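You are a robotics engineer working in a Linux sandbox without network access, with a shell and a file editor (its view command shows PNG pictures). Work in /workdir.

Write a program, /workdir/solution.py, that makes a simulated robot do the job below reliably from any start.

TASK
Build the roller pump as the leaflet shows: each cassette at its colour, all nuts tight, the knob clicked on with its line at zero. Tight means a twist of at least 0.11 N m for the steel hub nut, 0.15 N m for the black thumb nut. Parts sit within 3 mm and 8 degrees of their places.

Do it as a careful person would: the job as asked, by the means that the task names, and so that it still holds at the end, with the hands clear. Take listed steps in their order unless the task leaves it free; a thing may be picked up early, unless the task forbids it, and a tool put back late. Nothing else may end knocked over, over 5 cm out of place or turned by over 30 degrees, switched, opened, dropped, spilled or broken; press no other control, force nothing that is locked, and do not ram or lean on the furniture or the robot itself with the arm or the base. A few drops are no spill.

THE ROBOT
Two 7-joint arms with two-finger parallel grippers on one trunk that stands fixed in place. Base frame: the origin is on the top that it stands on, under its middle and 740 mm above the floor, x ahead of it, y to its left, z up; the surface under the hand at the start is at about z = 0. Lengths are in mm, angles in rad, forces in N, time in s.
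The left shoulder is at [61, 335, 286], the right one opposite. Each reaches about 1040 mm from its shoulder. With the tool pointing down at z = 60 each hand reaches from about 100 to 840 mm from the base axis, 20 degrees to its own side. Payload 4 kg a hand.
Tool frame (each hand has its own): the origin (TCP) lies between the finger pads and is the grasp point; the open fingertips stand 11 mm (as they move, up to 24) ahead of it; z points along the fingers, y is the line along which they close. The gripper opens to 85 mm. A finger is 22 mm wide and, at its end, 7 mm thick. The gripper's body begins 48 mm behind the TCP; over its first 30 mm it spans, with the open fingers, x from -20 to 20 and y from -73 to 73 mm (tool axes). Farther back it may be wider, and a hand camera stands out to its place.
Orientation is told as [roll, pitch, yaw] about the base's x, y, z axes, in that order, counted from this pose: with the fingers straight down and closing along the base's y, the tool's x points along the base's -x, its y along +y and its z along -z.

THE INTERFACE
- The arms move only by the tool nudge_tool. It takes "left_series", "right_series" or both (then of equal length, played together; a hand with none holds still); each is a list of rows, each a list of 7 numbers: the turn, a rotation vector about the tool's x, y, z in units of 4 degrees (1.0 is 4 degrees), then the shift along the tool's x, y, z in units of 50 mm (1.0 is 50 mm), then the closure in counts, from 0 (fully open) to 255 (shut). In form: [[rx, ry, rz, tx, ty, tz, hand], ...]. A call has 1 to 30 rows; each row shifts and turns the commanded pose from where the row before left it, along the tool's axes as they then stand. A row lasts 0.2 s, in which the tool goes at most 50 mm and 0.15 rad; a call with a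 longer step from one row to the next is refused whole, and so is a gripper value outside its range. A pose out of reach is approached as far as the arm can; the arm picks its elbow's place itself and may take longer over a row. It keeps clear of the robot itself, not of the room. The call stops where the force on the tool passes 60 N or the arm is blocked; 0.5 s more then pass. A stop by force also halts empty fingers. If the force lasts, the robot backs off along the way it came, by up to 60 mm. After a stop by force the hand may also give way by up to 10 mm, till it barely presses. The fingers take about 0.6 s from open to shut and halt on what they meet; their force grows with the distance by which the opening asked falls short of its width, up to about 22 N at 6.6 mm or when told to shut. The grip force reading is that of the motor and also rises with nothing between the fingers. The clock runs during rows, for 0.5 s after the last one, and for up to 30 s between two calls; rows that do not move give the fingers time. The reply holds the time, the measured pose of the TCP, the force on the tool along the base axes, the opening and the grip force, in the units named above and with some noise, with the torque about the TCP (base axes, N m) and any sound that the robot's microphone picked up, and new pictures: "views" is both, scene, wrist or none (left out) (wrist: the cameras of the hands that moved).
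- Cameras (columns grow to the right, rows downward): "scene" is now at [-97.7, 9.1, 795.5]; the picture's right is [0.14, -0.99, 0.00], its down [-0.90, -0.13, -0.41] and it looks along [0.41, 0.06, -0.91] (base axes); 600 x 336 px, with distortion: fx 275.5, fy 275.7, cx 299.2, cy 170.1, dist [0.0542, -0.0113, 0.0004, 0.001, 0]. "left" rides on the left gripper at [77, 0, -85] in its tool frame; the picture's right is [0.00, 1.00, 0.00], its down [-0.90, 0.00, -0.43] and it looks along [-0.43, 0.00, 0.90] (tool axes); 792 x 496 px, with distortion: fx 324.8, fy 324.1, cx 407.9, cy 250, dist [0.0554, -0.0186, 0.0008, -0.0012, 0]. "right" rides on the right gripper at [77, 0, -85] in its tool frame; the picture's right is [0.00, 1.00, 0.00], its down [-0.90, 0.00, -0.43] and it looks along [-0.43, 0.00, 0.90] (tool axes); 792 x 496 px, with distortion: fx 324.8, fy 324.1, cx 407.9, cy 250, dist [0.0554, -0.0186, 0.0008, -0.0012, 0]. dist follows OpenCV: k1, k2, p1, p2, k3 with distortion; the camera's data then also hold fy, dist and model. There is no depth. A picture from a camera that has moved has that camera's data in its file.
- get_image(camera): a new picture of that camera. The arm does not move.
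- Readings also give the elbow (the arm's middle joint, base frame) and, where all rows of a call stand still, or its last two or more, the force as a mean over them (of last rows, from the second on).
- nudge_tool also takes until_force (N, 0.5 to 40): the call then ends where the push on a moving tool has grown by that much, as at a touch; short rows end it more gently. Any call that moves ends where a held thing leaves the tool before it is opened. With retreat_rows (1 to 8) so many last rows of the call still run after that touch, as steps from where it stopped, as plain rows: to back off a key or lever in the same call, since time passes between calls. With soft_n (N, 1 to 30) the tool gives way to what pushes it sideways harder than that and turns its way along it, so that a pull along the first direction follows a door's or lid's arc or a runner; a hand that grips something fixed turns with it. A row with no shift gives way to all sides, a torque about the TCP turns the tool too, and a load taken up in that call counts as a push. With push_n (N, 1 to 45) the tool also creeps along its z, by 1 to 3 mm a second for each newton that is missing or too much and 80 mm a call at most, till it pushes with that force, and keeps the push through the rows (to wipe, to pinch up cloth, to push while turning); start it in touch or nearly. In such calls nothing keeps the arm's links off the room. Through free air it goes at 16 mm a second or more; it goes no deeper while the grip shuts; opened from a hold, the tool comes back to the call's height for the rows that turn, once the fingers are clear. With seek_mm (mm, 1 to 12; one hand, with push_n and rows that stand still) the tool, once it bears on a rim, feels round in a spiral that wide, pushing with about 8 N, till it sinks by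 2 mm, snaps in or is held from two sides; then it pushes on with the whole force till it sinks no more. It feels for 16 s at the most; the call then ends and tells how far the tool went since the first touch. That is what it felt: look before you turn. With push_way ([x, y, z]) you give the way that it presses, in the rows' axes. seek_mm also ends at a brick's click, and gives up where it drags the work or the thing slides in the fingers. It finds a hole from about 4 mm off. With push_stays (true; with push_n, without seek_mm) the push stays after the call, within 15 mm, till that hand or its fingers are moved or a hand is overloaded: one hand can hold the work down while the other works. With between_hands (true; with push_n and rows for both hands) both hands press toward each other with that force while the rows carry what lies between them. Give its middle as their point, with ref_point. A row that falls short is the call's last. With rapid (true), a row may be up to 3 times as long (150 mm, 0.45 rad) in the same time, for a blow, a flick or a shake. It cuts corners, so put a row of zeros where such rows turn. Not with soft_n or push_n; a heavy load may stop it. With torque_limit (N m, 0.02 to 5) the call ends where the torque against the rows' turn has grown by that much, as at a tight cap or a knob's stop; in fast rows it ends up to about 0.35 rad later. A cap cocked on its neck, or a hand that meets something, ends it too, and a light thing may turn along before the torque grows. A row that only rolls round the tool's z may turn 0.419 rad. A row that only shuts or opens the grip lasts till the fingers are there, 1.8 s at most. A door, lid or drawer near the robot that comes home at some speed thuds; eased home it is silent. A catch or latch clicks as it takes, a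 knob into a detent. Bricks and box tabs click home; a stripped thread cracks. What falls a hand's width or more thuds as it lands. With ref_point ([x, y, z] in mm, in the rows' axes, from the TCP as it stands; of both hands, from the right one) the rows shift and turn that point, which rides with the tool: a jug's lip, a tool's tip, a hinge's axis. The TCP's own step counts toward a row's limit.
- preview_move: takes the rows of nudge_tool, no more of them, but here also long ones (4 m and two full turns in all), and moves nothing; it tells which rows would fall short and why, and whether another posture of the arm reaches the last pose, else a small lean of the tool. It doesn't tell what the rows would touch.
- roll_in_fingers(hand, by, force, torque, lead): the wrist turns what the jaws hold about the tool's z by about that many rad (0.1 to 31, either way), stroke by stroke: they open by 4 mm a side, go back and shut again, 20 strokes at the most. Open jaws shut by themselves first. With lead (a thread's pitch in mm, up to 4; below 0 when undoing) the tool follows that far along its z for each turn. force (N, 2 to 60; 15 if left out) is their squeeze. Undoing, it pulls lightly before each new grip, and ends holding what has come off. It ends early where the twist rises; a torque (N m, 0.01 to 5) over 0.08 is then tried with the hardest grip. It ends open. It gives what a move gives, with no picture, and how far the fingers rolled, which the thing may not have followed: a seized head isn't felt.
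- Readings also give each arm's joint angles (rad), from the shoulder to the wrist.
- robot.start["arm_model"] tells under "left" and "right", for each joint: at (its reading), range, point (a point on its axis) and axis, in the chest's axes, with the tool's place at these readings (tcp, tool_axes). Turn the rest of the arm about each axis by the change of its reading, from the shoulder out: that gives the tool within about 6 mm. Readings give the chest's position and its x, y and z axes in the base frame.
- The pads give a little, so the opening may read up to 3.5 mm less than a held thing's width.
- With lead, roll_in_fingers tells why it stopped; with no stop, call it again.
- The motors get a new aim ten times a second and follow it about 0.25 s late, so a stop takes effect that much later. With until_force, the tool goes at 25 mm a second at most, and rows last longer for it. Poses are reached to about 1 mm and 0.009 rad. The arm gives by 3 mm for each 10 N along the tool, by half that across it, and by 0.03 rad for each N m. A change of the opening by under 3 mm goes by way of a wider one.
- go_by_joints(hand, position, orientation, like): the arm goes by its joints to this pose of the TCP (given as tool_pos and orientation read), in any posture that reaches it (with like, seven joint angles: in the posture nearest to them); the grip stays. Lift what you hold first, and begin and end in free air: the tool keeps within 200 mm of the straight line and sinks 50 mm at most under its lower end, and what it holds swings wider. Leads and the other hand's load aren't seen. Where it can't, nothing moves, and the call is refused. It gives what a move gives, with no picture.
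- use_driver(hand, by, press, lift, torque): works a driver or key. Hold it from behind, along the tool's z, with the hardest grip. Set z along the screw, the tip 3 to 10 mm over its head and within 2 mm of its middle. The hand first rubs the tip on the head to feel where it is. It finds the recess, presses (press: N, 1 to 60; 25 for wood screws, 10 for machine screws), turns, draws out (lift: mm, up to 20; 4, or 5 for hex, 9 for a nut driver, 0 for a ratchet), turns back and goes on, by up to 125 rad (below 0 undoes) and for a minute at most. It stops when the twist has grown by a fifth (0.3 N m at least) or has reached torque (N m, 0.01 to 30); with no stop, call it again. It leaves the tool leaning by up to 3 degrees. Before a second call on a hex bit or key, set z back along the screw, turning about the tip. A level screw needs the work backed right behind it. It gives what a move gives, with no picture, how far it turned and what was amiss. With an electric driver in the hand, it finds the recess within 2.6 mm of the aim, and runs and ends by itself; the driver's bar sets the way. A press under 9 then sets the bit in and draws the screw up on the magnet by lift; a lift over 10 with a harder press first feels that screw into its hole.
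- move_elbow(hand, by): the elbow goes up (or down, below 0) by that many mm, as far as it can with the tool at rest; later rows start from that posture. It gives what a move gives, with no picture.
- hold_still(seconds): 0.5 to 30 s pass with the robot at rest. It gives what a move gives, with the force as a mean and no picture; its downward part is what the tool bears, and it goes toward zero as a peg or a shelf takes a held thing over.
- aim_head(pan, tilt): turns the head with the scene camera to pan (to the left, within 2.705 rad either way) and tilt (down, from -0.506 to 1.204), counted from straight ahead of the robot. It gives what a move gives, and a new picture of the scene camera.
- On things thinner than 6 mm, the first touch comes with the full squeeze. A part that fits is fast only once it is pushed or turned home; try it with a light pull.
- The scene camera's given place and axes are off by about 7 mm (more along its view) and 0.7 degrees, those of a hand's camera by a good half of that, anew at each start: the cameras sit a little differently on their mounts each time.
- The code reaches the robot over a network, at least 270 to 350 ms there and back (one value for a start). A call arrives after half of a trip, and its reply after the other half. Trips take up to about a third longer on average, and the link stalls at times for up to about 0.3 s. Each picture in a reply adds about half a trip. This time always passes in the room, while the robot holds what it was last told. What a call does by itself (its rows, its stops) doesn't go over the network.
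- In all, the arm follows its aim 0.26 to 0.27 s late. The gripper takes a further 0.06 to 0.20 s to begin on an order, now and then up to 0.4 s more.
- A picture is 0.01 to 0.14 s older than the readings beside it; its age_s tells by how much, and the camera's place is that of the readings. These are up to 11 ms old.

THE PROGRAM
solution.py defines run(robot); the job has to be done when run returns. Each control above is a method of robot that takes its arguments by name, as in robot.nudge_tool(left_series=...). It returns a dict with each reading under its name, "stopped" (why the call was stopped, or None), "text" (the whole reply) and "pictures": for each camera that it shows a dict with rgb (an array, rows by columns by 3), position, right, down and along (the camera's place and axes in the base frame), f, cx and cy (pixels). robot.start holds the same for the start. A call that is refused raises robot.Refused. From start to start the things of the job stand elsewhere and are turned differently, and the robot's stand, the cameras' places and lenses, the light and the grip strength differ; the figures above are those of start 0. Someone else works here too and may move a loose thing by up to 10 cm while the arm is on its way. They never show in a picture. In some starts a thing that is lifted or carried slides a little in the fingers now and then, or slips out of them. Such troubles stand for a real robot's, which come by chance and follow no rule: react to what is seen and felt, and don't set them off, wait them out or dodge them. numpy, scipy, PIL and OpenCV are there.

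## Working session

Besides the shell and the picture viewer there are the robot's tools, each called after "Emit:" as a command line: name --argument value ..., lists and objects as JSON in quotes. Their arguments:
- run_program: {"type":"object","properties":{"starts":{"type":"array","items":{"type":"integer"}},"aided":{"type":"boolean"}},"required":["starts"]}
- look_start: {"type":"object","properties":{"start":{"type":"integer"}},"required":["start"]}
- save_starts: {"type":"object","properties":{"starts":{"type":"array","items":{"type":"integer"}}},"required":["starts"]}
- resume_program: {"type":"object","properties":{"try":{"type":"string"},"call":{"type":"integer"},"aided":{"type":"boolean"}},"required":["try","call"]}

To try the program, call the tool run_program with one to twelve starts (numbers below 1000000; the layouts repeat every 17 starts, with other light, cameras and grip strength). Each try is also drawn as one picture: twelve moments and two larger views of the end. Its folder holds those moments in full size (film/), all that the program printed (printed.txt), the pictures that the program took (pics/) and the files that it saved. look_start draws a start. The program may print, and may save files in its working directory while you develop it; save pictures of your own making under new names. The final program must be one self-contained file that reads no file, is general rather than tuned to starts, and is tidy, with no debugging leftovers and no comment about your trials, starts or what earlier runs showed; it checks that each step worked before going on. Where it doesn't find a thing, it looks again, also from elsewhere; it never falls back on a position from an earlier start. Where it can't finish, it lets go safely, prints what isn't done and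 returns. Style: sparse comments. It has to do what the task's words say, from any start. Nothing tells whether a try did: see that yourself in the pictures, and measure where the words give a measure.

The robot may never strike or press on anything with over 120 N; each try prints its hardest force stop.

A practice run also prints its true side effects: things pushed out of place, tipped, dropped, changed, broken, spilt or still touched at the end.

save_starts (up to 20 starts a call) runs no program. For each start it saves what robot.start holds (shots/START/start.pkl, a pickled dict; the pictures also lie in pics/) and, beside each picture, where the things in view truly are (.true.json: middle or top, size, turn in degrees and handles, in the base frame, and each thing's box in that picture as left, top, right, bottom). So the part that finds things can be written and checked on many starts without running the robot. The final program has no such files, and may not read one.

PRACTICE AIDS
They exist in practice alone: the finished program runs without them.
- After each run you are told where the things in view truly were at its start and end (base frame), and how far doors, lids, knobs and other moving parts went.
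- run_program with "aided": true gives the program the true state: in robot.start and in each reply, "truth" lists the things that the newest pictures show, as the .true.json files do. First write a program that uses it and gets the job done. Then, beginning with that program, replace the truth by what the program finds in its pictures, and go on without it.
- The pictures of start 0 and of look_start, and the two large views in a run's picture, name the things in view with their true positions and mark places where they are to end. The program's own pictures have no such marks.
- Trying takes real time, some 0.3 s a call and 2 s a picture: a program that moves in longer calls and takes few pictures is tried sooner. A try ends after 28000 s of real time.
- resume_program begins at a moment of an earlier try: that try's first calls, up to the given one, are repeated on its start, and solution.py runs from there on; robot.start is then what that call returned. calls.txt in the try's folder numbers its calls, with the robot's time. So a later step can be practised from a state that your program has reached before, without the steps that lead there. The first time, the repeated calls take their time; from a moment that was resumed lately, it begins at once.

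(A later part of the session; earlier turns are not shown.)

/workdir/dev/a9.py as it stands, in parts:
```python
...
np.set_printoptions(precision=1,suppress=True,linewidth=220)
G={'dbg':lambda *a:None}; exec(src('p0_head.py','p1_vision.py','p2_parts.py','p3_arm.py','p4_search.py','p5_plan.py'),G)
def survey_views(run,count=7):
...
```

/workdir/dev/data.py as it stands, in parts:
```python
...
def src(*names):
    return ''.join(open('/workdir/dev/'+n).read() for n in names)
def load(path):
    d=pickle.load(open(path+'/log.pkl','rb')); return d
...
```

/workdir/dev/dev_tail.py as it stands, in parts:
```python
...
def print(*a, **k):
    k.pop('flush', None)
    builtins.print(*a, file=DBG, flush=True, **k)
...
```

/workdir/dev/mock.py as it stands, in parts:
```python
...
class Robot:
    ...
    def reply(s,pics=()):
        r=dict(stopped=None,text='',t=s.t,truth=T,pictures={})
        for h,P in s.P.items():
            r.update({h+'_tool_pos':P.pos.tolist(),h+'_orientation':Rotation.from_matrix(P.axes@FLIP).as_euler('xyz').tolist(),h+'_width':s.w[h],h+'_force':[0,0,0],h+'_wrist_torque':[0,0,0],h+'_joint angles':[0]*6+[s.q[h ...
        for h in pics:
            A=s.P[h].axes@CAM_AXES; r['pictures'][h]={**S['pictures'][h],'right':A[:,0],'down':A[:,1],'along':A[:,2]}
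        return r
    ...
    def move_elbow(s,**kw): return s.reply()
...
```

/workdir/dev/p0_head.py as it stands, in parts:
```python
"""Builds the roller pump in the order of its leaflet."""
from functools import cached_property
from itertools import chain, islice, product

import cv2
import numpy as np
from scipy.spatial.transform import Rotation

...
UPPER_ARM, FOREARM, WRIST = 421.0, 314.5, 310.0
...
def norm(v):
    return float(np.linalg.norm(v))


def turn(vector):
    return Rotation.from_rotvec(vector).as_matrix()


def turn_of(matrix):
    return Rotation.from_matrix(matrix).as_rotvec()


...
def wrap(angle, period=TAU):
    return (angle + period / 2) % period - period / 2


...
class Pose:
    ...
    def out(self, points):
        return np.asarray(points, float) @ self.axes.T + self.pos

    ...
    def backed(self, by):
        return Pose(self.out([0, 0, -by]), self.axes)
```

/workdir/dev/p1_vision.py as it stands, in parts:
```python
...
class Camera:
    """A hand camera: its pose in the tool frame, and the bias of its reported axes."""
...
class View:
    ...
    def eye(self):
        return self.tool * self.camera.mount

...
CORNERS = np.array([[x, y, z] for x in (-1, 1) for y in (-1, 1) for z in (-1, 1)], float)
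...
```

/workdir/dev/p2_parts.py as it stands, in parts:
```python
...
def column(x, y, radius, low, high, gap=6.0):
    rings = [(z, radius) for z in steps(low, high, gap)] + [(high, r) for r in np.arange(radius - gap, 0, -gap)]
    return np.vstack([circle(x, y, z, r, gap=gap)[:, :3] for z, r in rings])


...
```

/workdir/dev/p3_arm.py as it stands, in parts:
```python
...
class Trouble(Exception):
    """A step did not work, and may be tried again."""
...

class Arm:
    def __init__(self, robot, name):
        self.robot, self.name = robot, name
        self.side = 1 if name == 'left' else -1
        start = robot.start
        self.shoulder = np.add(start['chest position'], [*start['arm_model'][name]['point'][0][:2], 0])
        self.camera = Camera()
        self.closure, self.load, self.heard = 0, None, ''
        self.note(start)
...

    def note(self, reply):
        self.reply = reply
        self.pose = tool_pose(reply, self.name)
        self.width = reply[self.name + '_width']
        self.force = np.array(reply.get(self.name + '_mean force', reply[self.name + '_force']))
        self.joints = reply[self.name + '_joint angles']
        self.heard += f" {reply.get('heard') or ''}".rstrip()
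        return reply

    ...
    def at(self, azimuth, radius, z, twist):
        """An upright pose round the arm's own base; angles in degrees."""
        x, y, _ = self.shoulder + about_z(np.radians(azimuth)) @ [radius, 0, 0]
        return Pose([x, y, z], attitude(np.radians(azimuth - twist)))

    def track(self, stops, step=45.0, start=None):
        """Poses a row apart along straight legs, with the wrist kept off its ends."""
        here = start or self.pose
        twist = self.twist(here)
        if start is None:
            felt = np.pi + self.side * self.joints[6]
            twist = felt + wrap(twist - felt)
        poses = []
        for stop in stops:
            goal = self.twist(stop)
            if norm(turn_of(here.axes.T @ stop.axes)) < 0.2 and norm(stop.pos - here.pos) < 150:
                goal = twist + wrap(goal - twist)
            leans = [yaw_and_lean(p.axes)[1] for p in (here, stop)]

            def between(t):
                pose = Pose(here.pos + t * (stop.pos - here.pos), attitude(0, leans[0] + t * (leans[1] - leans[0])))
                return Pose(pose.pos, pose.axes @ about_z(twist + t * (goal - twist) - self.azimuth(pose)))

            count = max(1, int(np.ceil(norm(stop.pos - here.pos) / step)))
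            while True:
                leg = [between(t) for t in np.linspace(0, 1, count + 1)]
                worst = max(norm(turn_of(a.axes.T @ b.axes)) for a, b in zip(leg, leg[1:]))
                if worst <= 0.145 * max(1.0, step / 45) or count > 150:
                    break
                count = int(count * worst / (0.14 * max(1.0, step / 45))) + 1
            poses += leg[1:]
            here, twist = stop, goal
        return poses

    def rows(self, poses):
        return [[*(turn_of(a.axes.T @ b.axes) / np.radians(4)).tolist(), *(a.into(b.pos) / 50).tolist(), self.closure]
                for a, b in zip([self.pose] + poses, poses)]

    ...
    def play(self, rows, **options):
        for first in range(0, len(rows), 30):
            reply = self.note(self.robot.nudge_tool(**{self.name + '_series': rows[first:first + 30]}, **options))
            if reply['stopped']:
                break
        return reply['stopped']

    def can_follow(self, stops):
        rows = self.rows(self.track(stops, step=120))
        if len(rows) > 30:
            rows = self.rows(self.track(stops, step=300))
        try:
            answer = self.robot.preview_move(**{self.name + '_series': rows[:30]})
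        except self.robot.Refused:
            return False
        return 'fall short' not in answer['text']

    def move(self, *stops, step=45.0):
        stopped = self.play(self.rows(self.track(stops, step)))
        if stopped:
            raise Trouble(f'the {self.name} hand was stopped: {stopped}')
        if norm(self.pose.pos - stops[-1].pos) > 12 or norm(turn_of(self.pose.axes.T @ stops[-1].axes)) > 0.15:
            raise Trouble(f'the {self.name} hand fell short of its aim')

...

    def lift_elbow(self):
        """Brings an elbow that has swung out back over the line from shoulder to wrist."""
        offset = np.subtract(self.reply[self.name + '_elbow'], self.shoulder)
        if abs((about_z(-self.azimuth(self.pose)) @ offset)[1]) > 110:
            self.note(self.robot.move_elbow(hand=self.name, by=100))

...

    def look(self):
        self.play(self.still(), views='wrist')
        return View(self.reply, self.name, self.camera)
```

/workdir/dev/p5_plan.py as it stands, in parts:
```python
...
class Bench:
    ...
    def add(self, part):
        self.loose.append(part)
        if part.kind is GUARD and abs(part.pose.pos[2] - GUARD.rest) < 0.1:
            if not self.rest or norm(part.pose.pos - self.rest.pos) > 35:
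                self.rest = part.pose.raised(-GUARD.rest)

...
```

```bash
cd /workdir/dev; mkdir -p old13; cp p*.py old13/; python - <<'E'
import re
def sub(f,a,b,n=1):
    s=open(f).read(); assert s.count(a)>=1,(f,a); open(f,'w').write(s.replace(a,b) if n==0 else s.replace(a,b,n))
def cut(f,a,b,new):
    s=open(f).read(); i=s.index(a); j=s.index(b,i) if b else len(s); open(f,'w').write(s[:i]+new+s[j:])

sub('p0_head.py','from functools import cached_property\nfrom itertools import chain, islice, product\n','from copy import copy\nfrom functools import cached_property\nfrom itertools import accumulate, chain, islice, product\n')
sub('p0_head.py','from scipy.spatial.transform import Rotation','from scipy.spatial import cKDTree\nfrom scipy.spatial.transform import Rotation')

cut('p3_arm.py','class Arm:','    def note(','''class Linkage:
    """An arm's joints, and how its controller moves them."""
    SWING = 110.0

    def __init__(self, model, chest):
        self.zero, self.hinges, self.limits = (np.array(model[key]) for key in ('at', 'axis', 'range'))
        self.pivots = np.add(chest, [*model['point'], model['tcp']])
        self.tool_axes = np.transpose(model['tool_axes'])

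    def place(self, joints):
        """The places of the joints, the tool's pose, and how that changes with each joint."""
        turns = np.array(list(accumulate(turn(self.hinges * (joints - self.zero)[:, None]), np.matmul)))
        links, axes = (np.einsum('ijk,ik->ij', turns, v) for v in (np.diff(self.pivots, axis=0), self.hinges))
        points = np.cumsum([self.pivots[0], *links], 0)
        rates = np.hstack([np.cross(axes, points[7] - points[:7]) / 1000, axes]).T
        return points, Pose(points[7], turns[-1] @ self.tool_axes), rates

    def swing(self, joints):
        """How far the elbow stands to the side of the line from shoulder to wrist."""
        points = self.place(joints)[0][:, :2]
        (x, y), (u, v) = points[[3, 5]] - points[0]
        return abs(x * v - y * u) / np.hypot(u, v)

    def follow(self, joints, pose):
        for share in (0.5, *[1] * 8):
            _, tool, rates = self.place(joints)
            miss = np.r_[(pose.pos - tool.pos) / 1000, turn_of(pose.axes @ tool.axes.T)]
            step = share * rates.T @ np.linalg.solve(rates @ rates.T + 1e-5 * np.eye(6), miss)
            joints = joints + step / max(1, np.abs(step).max() / 0.25)
            if share == 1 and np.abs(step).max() < 0.15:
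                break
        return joints

    def elbow_lifted(self, joints):
        for _ in range(15):
            if self.swing(joints) < 0.45 * self.SWING:
                break
            idle = 0.1 * np.linalg.svd(self.place(joints)[2])[2][-1]
            joints = max(joints + idle, joints - idle, key=lambda other: self.place(other)[0][3, 2])
        return joints

    def foresee(self, joints, poses):
        """The joints at each pose, and whether the elbow has to be lifted before it."""
        for pose in poses:
            ahead = self.follow(joints, pose)
            swung = self.swing(ahead) > self.SWING
            joints = self.follow(self.elbow_lifted(joints), pose) if swung else ahead
            yield joints, swung

    def spare_turn(self, joints):
        return min((joints - self.limits[:, 0]).min(), (self.limits[:, 1] - joints).min())

    def spine(self, joints):
        shoulder, elbow, wrist = self.place(joints)[0][1:6:2]
        return np.vstack([np.linspace(shoulder, elbow, 7)[3:], np.linspace(elbow, wrist, 7)[1:]])


class Arm:
    def __init__(self, robot, name):
        self.robot, self.name = robot, name
        self.side = 1 if name == 'left' else -1
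        start = robot.start
        self.linkage = Linkage(start['arm_model'][name], start['chest position'])
        self.shoulder = np.array([*self.linkage.pivots[0, :2], self.linkage.pivots[1, 2]])
        self.camera = Camera()
        self.closure, self.load, self.heard = 0, None, ''
        self.note(start)
        self.parking = self.at(0, 470, 400, 150)
        self.column = np.vstack([column(*self.shoulder[:2], 47, 0, 210, 10), column(*self.shoulder[:2], 62, 220, 345, 14)])
        joints = [self.shoulder, self.shoulder + [105, 0, 408], self.parking.backed(WRIST).pos, self.parking.pos]
        spine = np.vstack([np.linspace(a, b, 16) for a, b in zip(joints, joints[1:])])
        self.parked_links = (spine[:, None] + 36 * CORNERS).reshape(-1, 3)

''')
sub('p3_arm.py',"self.joints = reply[self.name + '_joint angles']","self.joints = np.array(reply[self.name + '_joint angles'])")
cut('p3_arm.py','    def track(','        poses = []','''    def track(self, stops, step=45.0):
        """Poses a row apart along straight legs, with the wrist kept off its ends."""
        here, felt = self.pose, np.pi + self.side * self.joints[6]
        twist = felt + wrap(self.twist(here) - felt)
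''')
sub('p3_arm.py','worst <= 0.145 * max(1.0, step / 45) or','worst <= 0.145 or')
sub('p3_arm.py','worst / (0.14 * max(1.0, step / 45)))','worst / 0.14)')
cut('p3_arm.py','    def can_follow(','        if norm(self.pose.pos - stops[-1].pos) > 12','''    def calm_rows(self, poses):
        return next((k for k, (_, swung) in enumerate(self.linkage.foresee(self.joints, poses)) if swung), len(poses))

    def move(self, *stops, step=45.0):
        """Goes through the stops, and halts to lift the elbow wherever that would swing out."""
        poses = self.track(stops, step)
        while poses:
            count = self.calm_rows(poses)
            if not count:
                self.note(self.robot.move_elbow(hand=self.name, by=100))
                count = max(1, self.calm_rows(poses))
            stopped = self.play(self.rows(poses[:count]))
            if stopped:
                raise Trouble(f'the {self.name} hand was stopped: {stopped}')
            poses = poses[count:]
''')
cut('p3_arm.py','    def lift_elbow(','    def look(','')
E
cat > t_link.py <<'E'
from data import *
exec(src('p0_head.py','p1_vision.py','p2_parts.py','p3_arm.py'))
np.set_printoptions(precision=2,suppress=True,linewidth=200)
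import time
M=pickle.load(open('moves.pkl','rb')); ST=pickle.load(open('/workdir/shots/0/start.pkl','rb'))
K={h:Linkage(ST['arm_model'][h],ST['chest position']) for h in('left','right')}
C=[m for m in M if m['name']=='nudge_tool' and not m['stopped'] and len(m['kw'])==1 and len(m['kw'][m['h']+'_series'])>=6 and m['run'].startswith('013')]
err=[]; t0=time.time(); rows=0
for m in C:
    k=K[m['h']]; q=m['q0']; P=Pose(*m['p0']); spare=9; q6=9
    for r in m['kw'][m['h']+'_series']:
        P=P*Pose(50*np.array(r[3:6]),turn(np.radians(4)*np.array(r[:3]))); q=k.follow(q,P); spare=min(spare,k.spare_turn(q)); q6=min(q6,abs(q[5])); rows+=1
    e=np.abs(q-m['q1']).max(); err.append(e)
    if e>0.15: print(m['run'],m['n'],m['q0'],m['q1'],q,'spare %.2f q6 %.2f'%(spare,q6),'elbow err %.0f'%norm(k.place(q)[0][3]-m['e1']))
print(len(err),np.percentile(err,[50,90,97,99]),(time.time()-t0)/rows*1e3,'ms/row')
E
python t_link.py | tail -40
```

```text
013_start10 151 [ 0.98  1.1   0.72  2.38  0.55  0.8  -2.71] [ 0.94 -0.46  1.24  2.12  0.47  1.22 -0.64] [ 0.67 -0.22  1.23  2.12  0.23  1.11 -0.29] spare 0.06 q6 0.80 elbow err 107
013_start10 161 [-0.63  0.28  0.33  2.36 -0.17  0.53  1.61] [-2.66  1.2  -0.29  2.18 -0.56  0.93  3.02] [-2.02  1.24  0.53  2.2  -0.97  1.52  3.64] spare -0.58 q6 0.70 elbow err 248
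013_start10 170 [-2.83  1.01 -0.63  2.31 -0.49  0.9   2.7 ] [-2.87  0.25 -0.58  2.15 -0.74  1.73  2.5 ] [-3.12  0.32 -0.91  2.14 -0.71  1.64  2.4 ] spare -0.06 q6 0.99 elbow err 40
013_start10 182 [ 0.68  0.76  0.61  2.2   0.42  0.93 -2.53] [-1.38  0.52 -0.02  2.05 -0.39  1.01 -0.44] [-1.15  0.53  0.3   2.06 -0.52  1.08 -0.28] spare 0.12 q6 0.52 elbow err 48
013_start10 193 [-1.38  0.34 -0.53  2.32  0.33  0.55  1.12] [ 0.85  0.95  0.81  2.28  0.17  0.71 -2.31] [ 0.59  0.83  0.42  2.27  0.54  0.83 -2.76] spare 0.07 q6 0.48 elbow err 100
013_start10 202 [ 0.65  0.72  0.54  2.28  0.51  0.9  -2.62] [-1.46  0.61 -0.07  1.97 -0.38  1.11 -0.38] [-1.24  0.61  0.23  1.98 -0.51  1.18 -0.23] spare 0.09 q6 0.52 elbow err 53
013_start10 229 [ 1.78  1.01  0.54  2.22  0.76  1.   -2.82] [ 0.51  0.09  0.1   1.97 -0.01  1.08  0.01] [ 0.85  0.09  0.47  1.97 -0.05  1.09  0.07] spare 0.25 q6 0.93 elbow err 12
013_start12 129 [ 1.19  1.04 -0.11  0.71  0.09  1.39 -0.08] [ 1.    1.08  0.08  2.09  0.1  -1.39 -0.07] [ 1.11  1.1   0.23  2.1   0.09 -1.4  -0.21] spare 0.43 q6 0.00 elbow err 43
013_start12 134 [ 0.98  0.95  0.07  2.32  0.12 -1.48 -0.04] [ 0.93  0.83 -0.14  0.78  0.11  1.53 -0.06] [ 0.87  0.85 -0.31  0.78  0.23  1.54 -0.11] spare 0.24 q6 0.14 elbow err 18
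013_start13 45 [ 1.14  0.68 -0.27  1.49  0.21  1.   -0.95] [-1.39  1.36 -0.81  1.98 -0.36  0.85  2.43] [-1.05  1.14 -0.3   1.99 -0.84  1.16  2.94] spare 0.12 q6 0.60 elbow err 161
013_start13 50 [-0.91  1.11 -0.11  2.   -0.95  1.29  3.06] [-1.16  1.01 -0.31  1.92 -0.73  1.33  2.79] [-0.99  0.97 -0.06  1.93 -0.84  1.47  2.93] spare 0.01 q6 1.32 elbow err 61
013_start14 66 [ 1.17  0.26  0.18  2.22 -0.07  0.66  0.11] [-0.26  1.15 -0.61  2.03 -0.6   1.01  2.66] [-0.14  1.08 -0.43  2.03 -0.74  1.12  2.81] spare 0.24 q6 0.64 elbow err 53
013_start14 89 [ 0.46  0.51  0.24  1.81 -0.16  0.84  0.12] [ 1.75  1.52  1.08  1.98  0.2   0.55 -2.11] [ 1.81  1.64  1.21  1.98 -0.16  0.55 -1.77] spare 0.44 q6 0.39 elbow err 58
013_start14 124 [ 1.63  1.33  1.01  2.13  0.73  0.36 -2.52] [-0.2   0.69 -0.54  1.64  0.42  0.93 -0.48] [-0.06  0.64 -0.29  1.64  0.21  0.89 -0.31] spare 0.37 q6 0.28 elbow err 42
013_start14 142 [-1.03  0.81 -0.68  2.2  -0.69  0.95  2.21] [ 0.41  0.31  0.08  2.22 -0.04  0.61  0.5 ] [ 0.23  0.32 -0.14  2.22  0.08  0.61  0.36] spare 0.27 q6 0.58 elbow err 24
013_start14 163 [-0.48  1.26 -0.49  2.11 -0.98  0.86  3.03] [-0.73  1.11 -0.67  2.09 -0.7   0.94  2.67] [-0.58  1.03 -0.45  2.1  -0.86  1.09  2.85] spare 0.06 q6 0.92 elbow err 65
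013_start14 204 [ 1.13  0.75 -0.55  1.49  0.43  1.02 -0.6 ] [ 1.75  1.09  0.01  1.67  1.32  1.42 -2.76] [ 1.99  1.12  0.38  1.69  1.11  1.16 -2.66] spare 0.39 q6 1.01 elbow err 88
013_start16 120 [ 0.7   0.44 -0.02  1.93  0.01  0.78  0.58] [ 1.77  1.18  0.48  1.86  0.87  1.07 -2.74] [ 2.12  1.49  1.08  1.87  0.13  0.77 -2.05] spare 0.49 q6 0.62 elbow err 193
013_start16 200 [-0.21  0.82 -0.5   2.13 -0.56  0.87  2.59] [ 1.49  0.33  0.53  2.22 -0.28  0.65  0.29] [ 1.21  0.31  0.18  2.22 -0.09  0.62  0.08] spare 0.25 q6 0.58 elbow err 38
013_start16 215 [ 1.66  0.54  0.38  1.76 -0.24  0.89  0.37] [-0.3   1.63 -1.17  2.28 -0.37  0.07  2.27] [ 0.12  1.13 -0.49  2.29 -1.53  0.89  3.33] spare -0.28 q6 0.40 elbow err 266
013_start16 221 [-0.38  1.34 -0.99  2.29 -0.87  0.4   2.73] [ 1.22  0.28  0.05  1.72 -0.02  1.15  0.04] [ 0.93  0.3  -0.34  1.71  0.11  1.15 -0.11] spare 0.21 q6 0.38 elbow err 37
013_start16 362 [-0.01  0.58 -0.    2.07 -1.21  0.63 -0.85] [ 0.12  1.12  0.47  2.09 -1.8   1.8   3.04] [-0.48  1.12 -0.34  2.07 -1.59  1.1   3.14] spare -0.09 q6 0.63 elbow err 221
013_start16 371 [ 0.22  1.42  0.63  1.99 -1.95  2.05  3.06] [ 0.21  1.42  0.65  1.98 -1.92  2.06  3.06] [ 0.16  1.2   0.84  2.12 -1.69  2.16  3.04] spare -0.12 q6 2.09 elbow err 92
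013_start16 372 [ 0.21  1.42  0.65  1.98 -1.92  2.06  3.06] [ 1.04  0.81  1.34  1.37 -0.78  1.54  0.61] [ 1.07  0.9   1.51  1.38 -0.9   1.64  0.7 ] spare 0.07 q6 1.38 elbow err 41
013_start2 89 [ 0.6   0.54 -0.43  1.83  0.29  0.85  1.46] [ 1.77  1.12  0.1   1.64  0.84  1.55 -2.78] [ 2.2   1.3   0.83  1.67  0.33  1.21 -2.28] spare 0.63 q6 0.83 elbow err 186
013_start2 207 [ 0.48  0.46 -0.07  1.92  0.04  0.77 -0.02] [ 1.83  1.3   0.76  2.07  0.88  0.68 -2.78] [ 2.    1.48  1.04  2.08  0.36  0.48 -2.28] spare 0.35 q6 0.38 elbow err 102
013_start2 213 [ 1.71  0.99  0.39  2.05  1.01  1.13 -2.85] [ 0.29  0.34 -0.47  1.68  0.16  1.16 -0.15] [ 0.58  0.3  -0.07  1.69  0.02  1.15 -0.02] spare 0.36 q6 0.94 elbow err 41
013_start4 48 [-0.28  1.12 -0.69  2.14 -0.64  0.92  2.65] [ 0.95  0.14 -0.2   1.9   0.03  1.09 -0.02] [ 0.75  0.16 -0.45  1.89  0.08  1.1  -0.09] spare 0.33 q6 0.90 elbow err 12
013_start8 44 [ 0.03  0.24  0.26  2.27 -0.1   0.64  0.04] [ 1.63  1.46  1.1   2.25 -0.02  0.65 -1.99] [ 1.48  1.27  0.85  2.25  0.43  0.72 -2.5 ] spare 0.12 q6 0.52 elbow err 104
013_start8 85 [1.18 0.49 0.69 2.19 0.13 0.82 0.92] [-0.67  0.87 -0.03  1.99 -0.86  1.25  2.88] [-0.54  0.87  0.17  2.   -0.94  1.36  2.97] spare 0.09 q6 0.61 elbow err 45
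013_start8 109 [ 0.99  1.22  0.53  2.33  0.81  0.75 -3.03] [ 1.23  1.07  0.69  2.27  0.54  0.92 -2.67] [ 1.07  1.    0.47  2.27  0.68  1.04 -2.88] spare 0.06 q6 0.83 elbow err 63
013_start8 155 [ 1.45  1.16  1.    2.23  1.    0.25 -2.63] [-0.41  0.68 -0.64  1.64  0.48  0.98 -0.39] [-0.24  0.62 -0.35  1.65  0.25  0.92 -0.19] spare 0.29 q6 0.22 elbow err 52
013_start9 44 [-0.6   0.31  0.07  2.15 -0.04  0.68  0.17] [-2.24  1.55 -0.94  2.08 -0.08  0.64  2.21] [-2.1   1.38 -0.71  2.09 -0.52  0.73  2.66] spare 0.24 q6 0.54 elbow err 92
013_start9 107 [-2.01  1.1  -0.45  1.95 -0.62  1.1   2.7 ] [-0.37  0.38  0.48  2.14 -0.29  0.68  0.52] [-0.54  0.36  0.23  2.14 -0.13  0.65  0.35] spare 0.32 q6 0.61 elbow err 30
013_start9 122 [ 0.7   0.46 -0.28  1.95  0.18  0.76 -0.58] [ 1.78  1.08  0.32  1.8   0.85  1.3  -2.74] [ 1.89  1.12  0.49  1.81  0.75  1.19 -2.64] spare 0.42 q6 0.76 elbow err 44
013_start9 222 [-0.63  1.1  -0.21  1.02 -0.42  1.41  2.21] [ 1.18  0.56  1.08  2.37 -0.27 -0.04 -0.55] [ 1.17  0.55  1.08  2.36 -0.09 -0.03 -0.72] spare 0.17 q6 0.03 elbow err 7
013_start9 225 [ 0.62  0.38  0.29  2.35 -1.46 -0.42  0.66] [-2.25  0.1  -0.93  1.77 -3.06 -1.31  3.05] [-0.69  0.03  0.74  1.81 -3.16 -1.31  3.18] spare -0.25 q6 0.34 elbow err 39
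013_start9 230 [-0.77  0.78 -0.6   1.66 -3.05 -0.73  1.31] [-0.61  1.1  -0.99  0.76 -2.61 -1.74  2.07] [-0.58  1.04 -0.76  0.79 -2.79 -1.68  2.15] spare 0.04 q6 0.85 elbow err 29
013_start9 232 [-0.61  1.1  -0.99  0.76 -2.61 -1.74  2.07] [-0.67  1.33 -2.    0.65 -1.92 -2.05  3.06] [-0.87  1.51 -1.52  0.89 -2.35 -1.55  4.7 ] spare -1.65 q6 1.55 elbow err 111
629 [0.02 0.08 0.37 0.74] 1.3718210459016287 ms/row
```

```bash
cd /workdir/dev; ls -la; wc -l p*.py dev_*.py x*.py
```

```text
total 41708
drwxr-xr-x 4 agent agent     4096 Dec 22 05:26 .
drwxr-xr-x 7 agent agent     4096 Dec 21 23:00 ..
-rw-r--r-- 1 agent agent      537 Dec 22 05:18 a1.py
-rw-r--r-- 1 agent agent      554 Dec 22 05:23 a10.py
-rw-r--r-- 1 agent agent     1017 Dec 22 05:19 a2.py
-rw-r--r-- 1 agent agent      813 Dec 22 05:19 a3.py
-rw-r--r-- 1 agent agent      778 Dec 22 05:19 a4.py
-rw-r--r-- 1 agent agent     1215 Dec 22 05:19 a5.py
-rw-r--r-- 1 agent agent      352 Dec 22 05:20 a6.py
-rw-r--r-- 1 agent agent     1000 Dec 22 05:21 a7.py
-rw-r--r-- 1 agent agent      737 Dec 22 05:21 a8.py
-rw-r--r-- 1 agent agent     1181 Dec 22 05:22 a9.py
-rwxr-xr-x 1 agent agent      254 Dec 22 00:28 build.sh
-rw-r--r-- 1 agent agent     2241 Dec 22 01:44 c1.py
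-rw-r--r-- 1 agent agent      293 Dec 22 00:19 cal006.pkl
-rw-r--r-- 1 agent agent     2483 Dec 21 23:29 cal1.py
-rw-r--r-- 1 agent agent      628 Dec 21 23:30 cal2.py
-rw-r--r-- 1 agent agent     3936 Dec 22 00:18 calcache.pkl
-rw-r--r-- 1 agent agent 31432576 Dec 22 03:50 cases.pkl
-rw-r--r-- 1 agent agent     1051 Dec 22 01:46 d1.py
-rw-r--r-- 1 agent agent     2027 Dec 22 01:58 d2.py
-rw-r--r-- 1 agent agent     1036 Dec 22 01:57 d3.py
-rw-r--r-- 1 agent agent      827 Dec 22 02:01 d4.py
-rw-r--r-- 1 agent agent     2064 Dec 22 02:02 d5.py
-rw-r--r-- 1 agent agent     2420 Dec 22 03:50 data.py
-rw-r--r-- 1 agent agent     8758 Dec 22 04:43 dbg.txt
-rw-r--r-- 1 agent agent     3582 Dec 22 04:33 dev_tail.py
-rw-r--r-- 1 agent agent     1047 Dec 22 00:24 dev_truth.py
-rw-r--r-- 1 agent agent     1727 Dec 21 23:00 ex1.py
-rw-r--r-- 1 agent agent     2277 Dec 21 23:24 ex2.py
-rw-r--r-- 1 agent agent      863 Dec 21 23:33 ex3.py
-rw-r--r-- 1 agent agent     2534 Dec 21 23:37 ex4.py
-rw-r--r-- 1 agent agent     1284 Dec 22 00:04 ex5.py
-rw-r--r-- 1 agent agent      992 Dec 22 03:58 fk.py
-rw-r--r-- 1 agent agent    39943 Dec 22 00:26 layouts.pkl
-rw-r--r-- 1 agent agent     2617 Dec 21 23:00 lib0.py
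-rw-r--r-- 1 agent agent     4041 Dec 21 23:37 lib1.py
-rw-r--r-- 1 agent agent      897 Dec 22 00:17 m1.py
-rw-r--r-- 1 agent agent      329 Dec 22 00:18 m2.py
-rw-r--r-- 1 agent agent      439 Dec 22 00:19 m3.py
-rw-r--r-- 1 agent agent     2224 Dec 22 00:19 m4.py
-rw-r--r-- 1 agent agent     1711 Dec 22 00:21 m5.py
-rw-r--r-- 1 agent agent      843 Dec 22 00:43 m6.py
-rw-r--r-- 1 agent agent     1867 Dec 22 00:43 m7.py
-rw-r--r-- 1 agent agent      548 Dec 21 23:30 meas1.py
-rw-r--r-- 1 agent agent      281 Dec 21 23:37 meas2.py
-rw-r--r-- 1 agent agent     3181 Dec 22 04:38 mock.py
-rw-r--r-- 1 agent agent      550 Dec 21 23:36 mont.py
-rw-r--r-- 1 agent agent 10794051 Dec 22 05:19 moves.pkl
drwxr-xr-x 2 agent agent     4096 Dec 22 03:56 old
drwxr-xr-x 2 agent agent     4096 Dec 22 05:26 old13
-rw-r--r-- 1 agent agent     8841 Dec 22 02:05 old_p6_job.txt
-rw-r--r-- 1 agent agent     2647 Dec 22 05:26 p0_head.py
-rw-r--r-- 1 agent agent    12583 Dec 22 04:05 p1_vision.py
-rw-r--r-- 1 agent agent    15434 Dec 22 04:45 p2_parts.py
-rw-r--r-- 1 agent agent     9149 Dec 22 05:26 p3_arm.py
-rw-r--r-- 1 agent agent    12717 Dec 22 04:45 p4_search.py
-rw-r--r-- 1 agent agent    14037 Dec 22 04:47 p5_plan.py
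-rw-r--r-- 1 agent agent    24134 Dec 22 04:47 p6_job.py
-rw-r--r-- 1 agent agent      738 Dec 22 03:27 s1.py
-rw-r--r-- 1 agent agent     1295 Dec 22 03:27 s2.py
-rw-r--r-- 1 agent agent     1311 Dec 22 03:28 s3.py
-rw-r--r-- 1 agent agent      879 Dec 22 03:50 s4.py
-rw-r--r-- 1 agent agent      771 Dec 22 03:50 s5.py
-rw-r--r-- 1 agent agent      512 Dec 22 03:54 s6.py
-rw-r--r-- 1 agent agent     1266 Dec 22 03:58 t_fk.py
-rw-r--r-- 1 agent agent     1266 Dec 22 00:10 t_geo.py
-rw-r--r-- 1 agent agent     2633 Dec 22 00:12 t_geo2.py
-rw-r--r-- 1 agent agent     1391 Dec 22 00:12 t_geo3.py
-rw-r--r-- 1 agent agent     2009 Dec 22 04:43 t_hand.py
-rw-r--r-- 1 agent agent     1154 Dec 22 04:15 t_id.py
-rw-r--r-- 1 agent agent     3608 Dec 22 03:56 t_lie.py
-rw-r--r-- 1 agent agent     1050 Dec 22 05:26 t_link.py
-rw-r--r-- 1 agent agent     1564 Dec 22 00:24 t_plan.py
-rw-r--r-- 1 agent agent      589 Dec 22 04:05 t_r.py
-rw-r--r-- 1 agent agent     1910 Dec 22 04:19 t_sus.py
-rw-r--r-- 1 agent agent      317 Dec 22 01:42 v1.py
-rw-r--r-- 1 agent agent      247 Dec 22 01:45 v2.py
-rw-r--r-- 1 agent agent     2474 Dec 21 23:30 vis0.py
-rw-r--r-- 1 agent agent      877 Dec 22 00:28 x1.py
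-rw-r--r-- 1 agent agent      291 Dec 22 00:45 x2.py
-rw-r--r-- 1 agent agent      293 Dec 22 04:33 x3.py
-rw-r--r-- 1 agent agent     2963 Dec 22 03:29 x4.py
-rw-r--r-- 1 agent agent     1428 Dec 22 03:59 x5.py
-rw-r--r-- 1 agent agent     3076 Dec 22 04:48 x6.py
    94 p0_head.py
   263 p1_vision.py
   306 p2_parts.py
   198 p3_arm.py
   245 p4_search.py
   268 p5_plan.py
   498 p6_job.py
    97 dev_tail.py
    25 dev_truth.py
    19 x1.py
     9 x2.py
    12 x3.py
    62 x4.py
    39 x5.py
    77 x6.py
  2212 total
```

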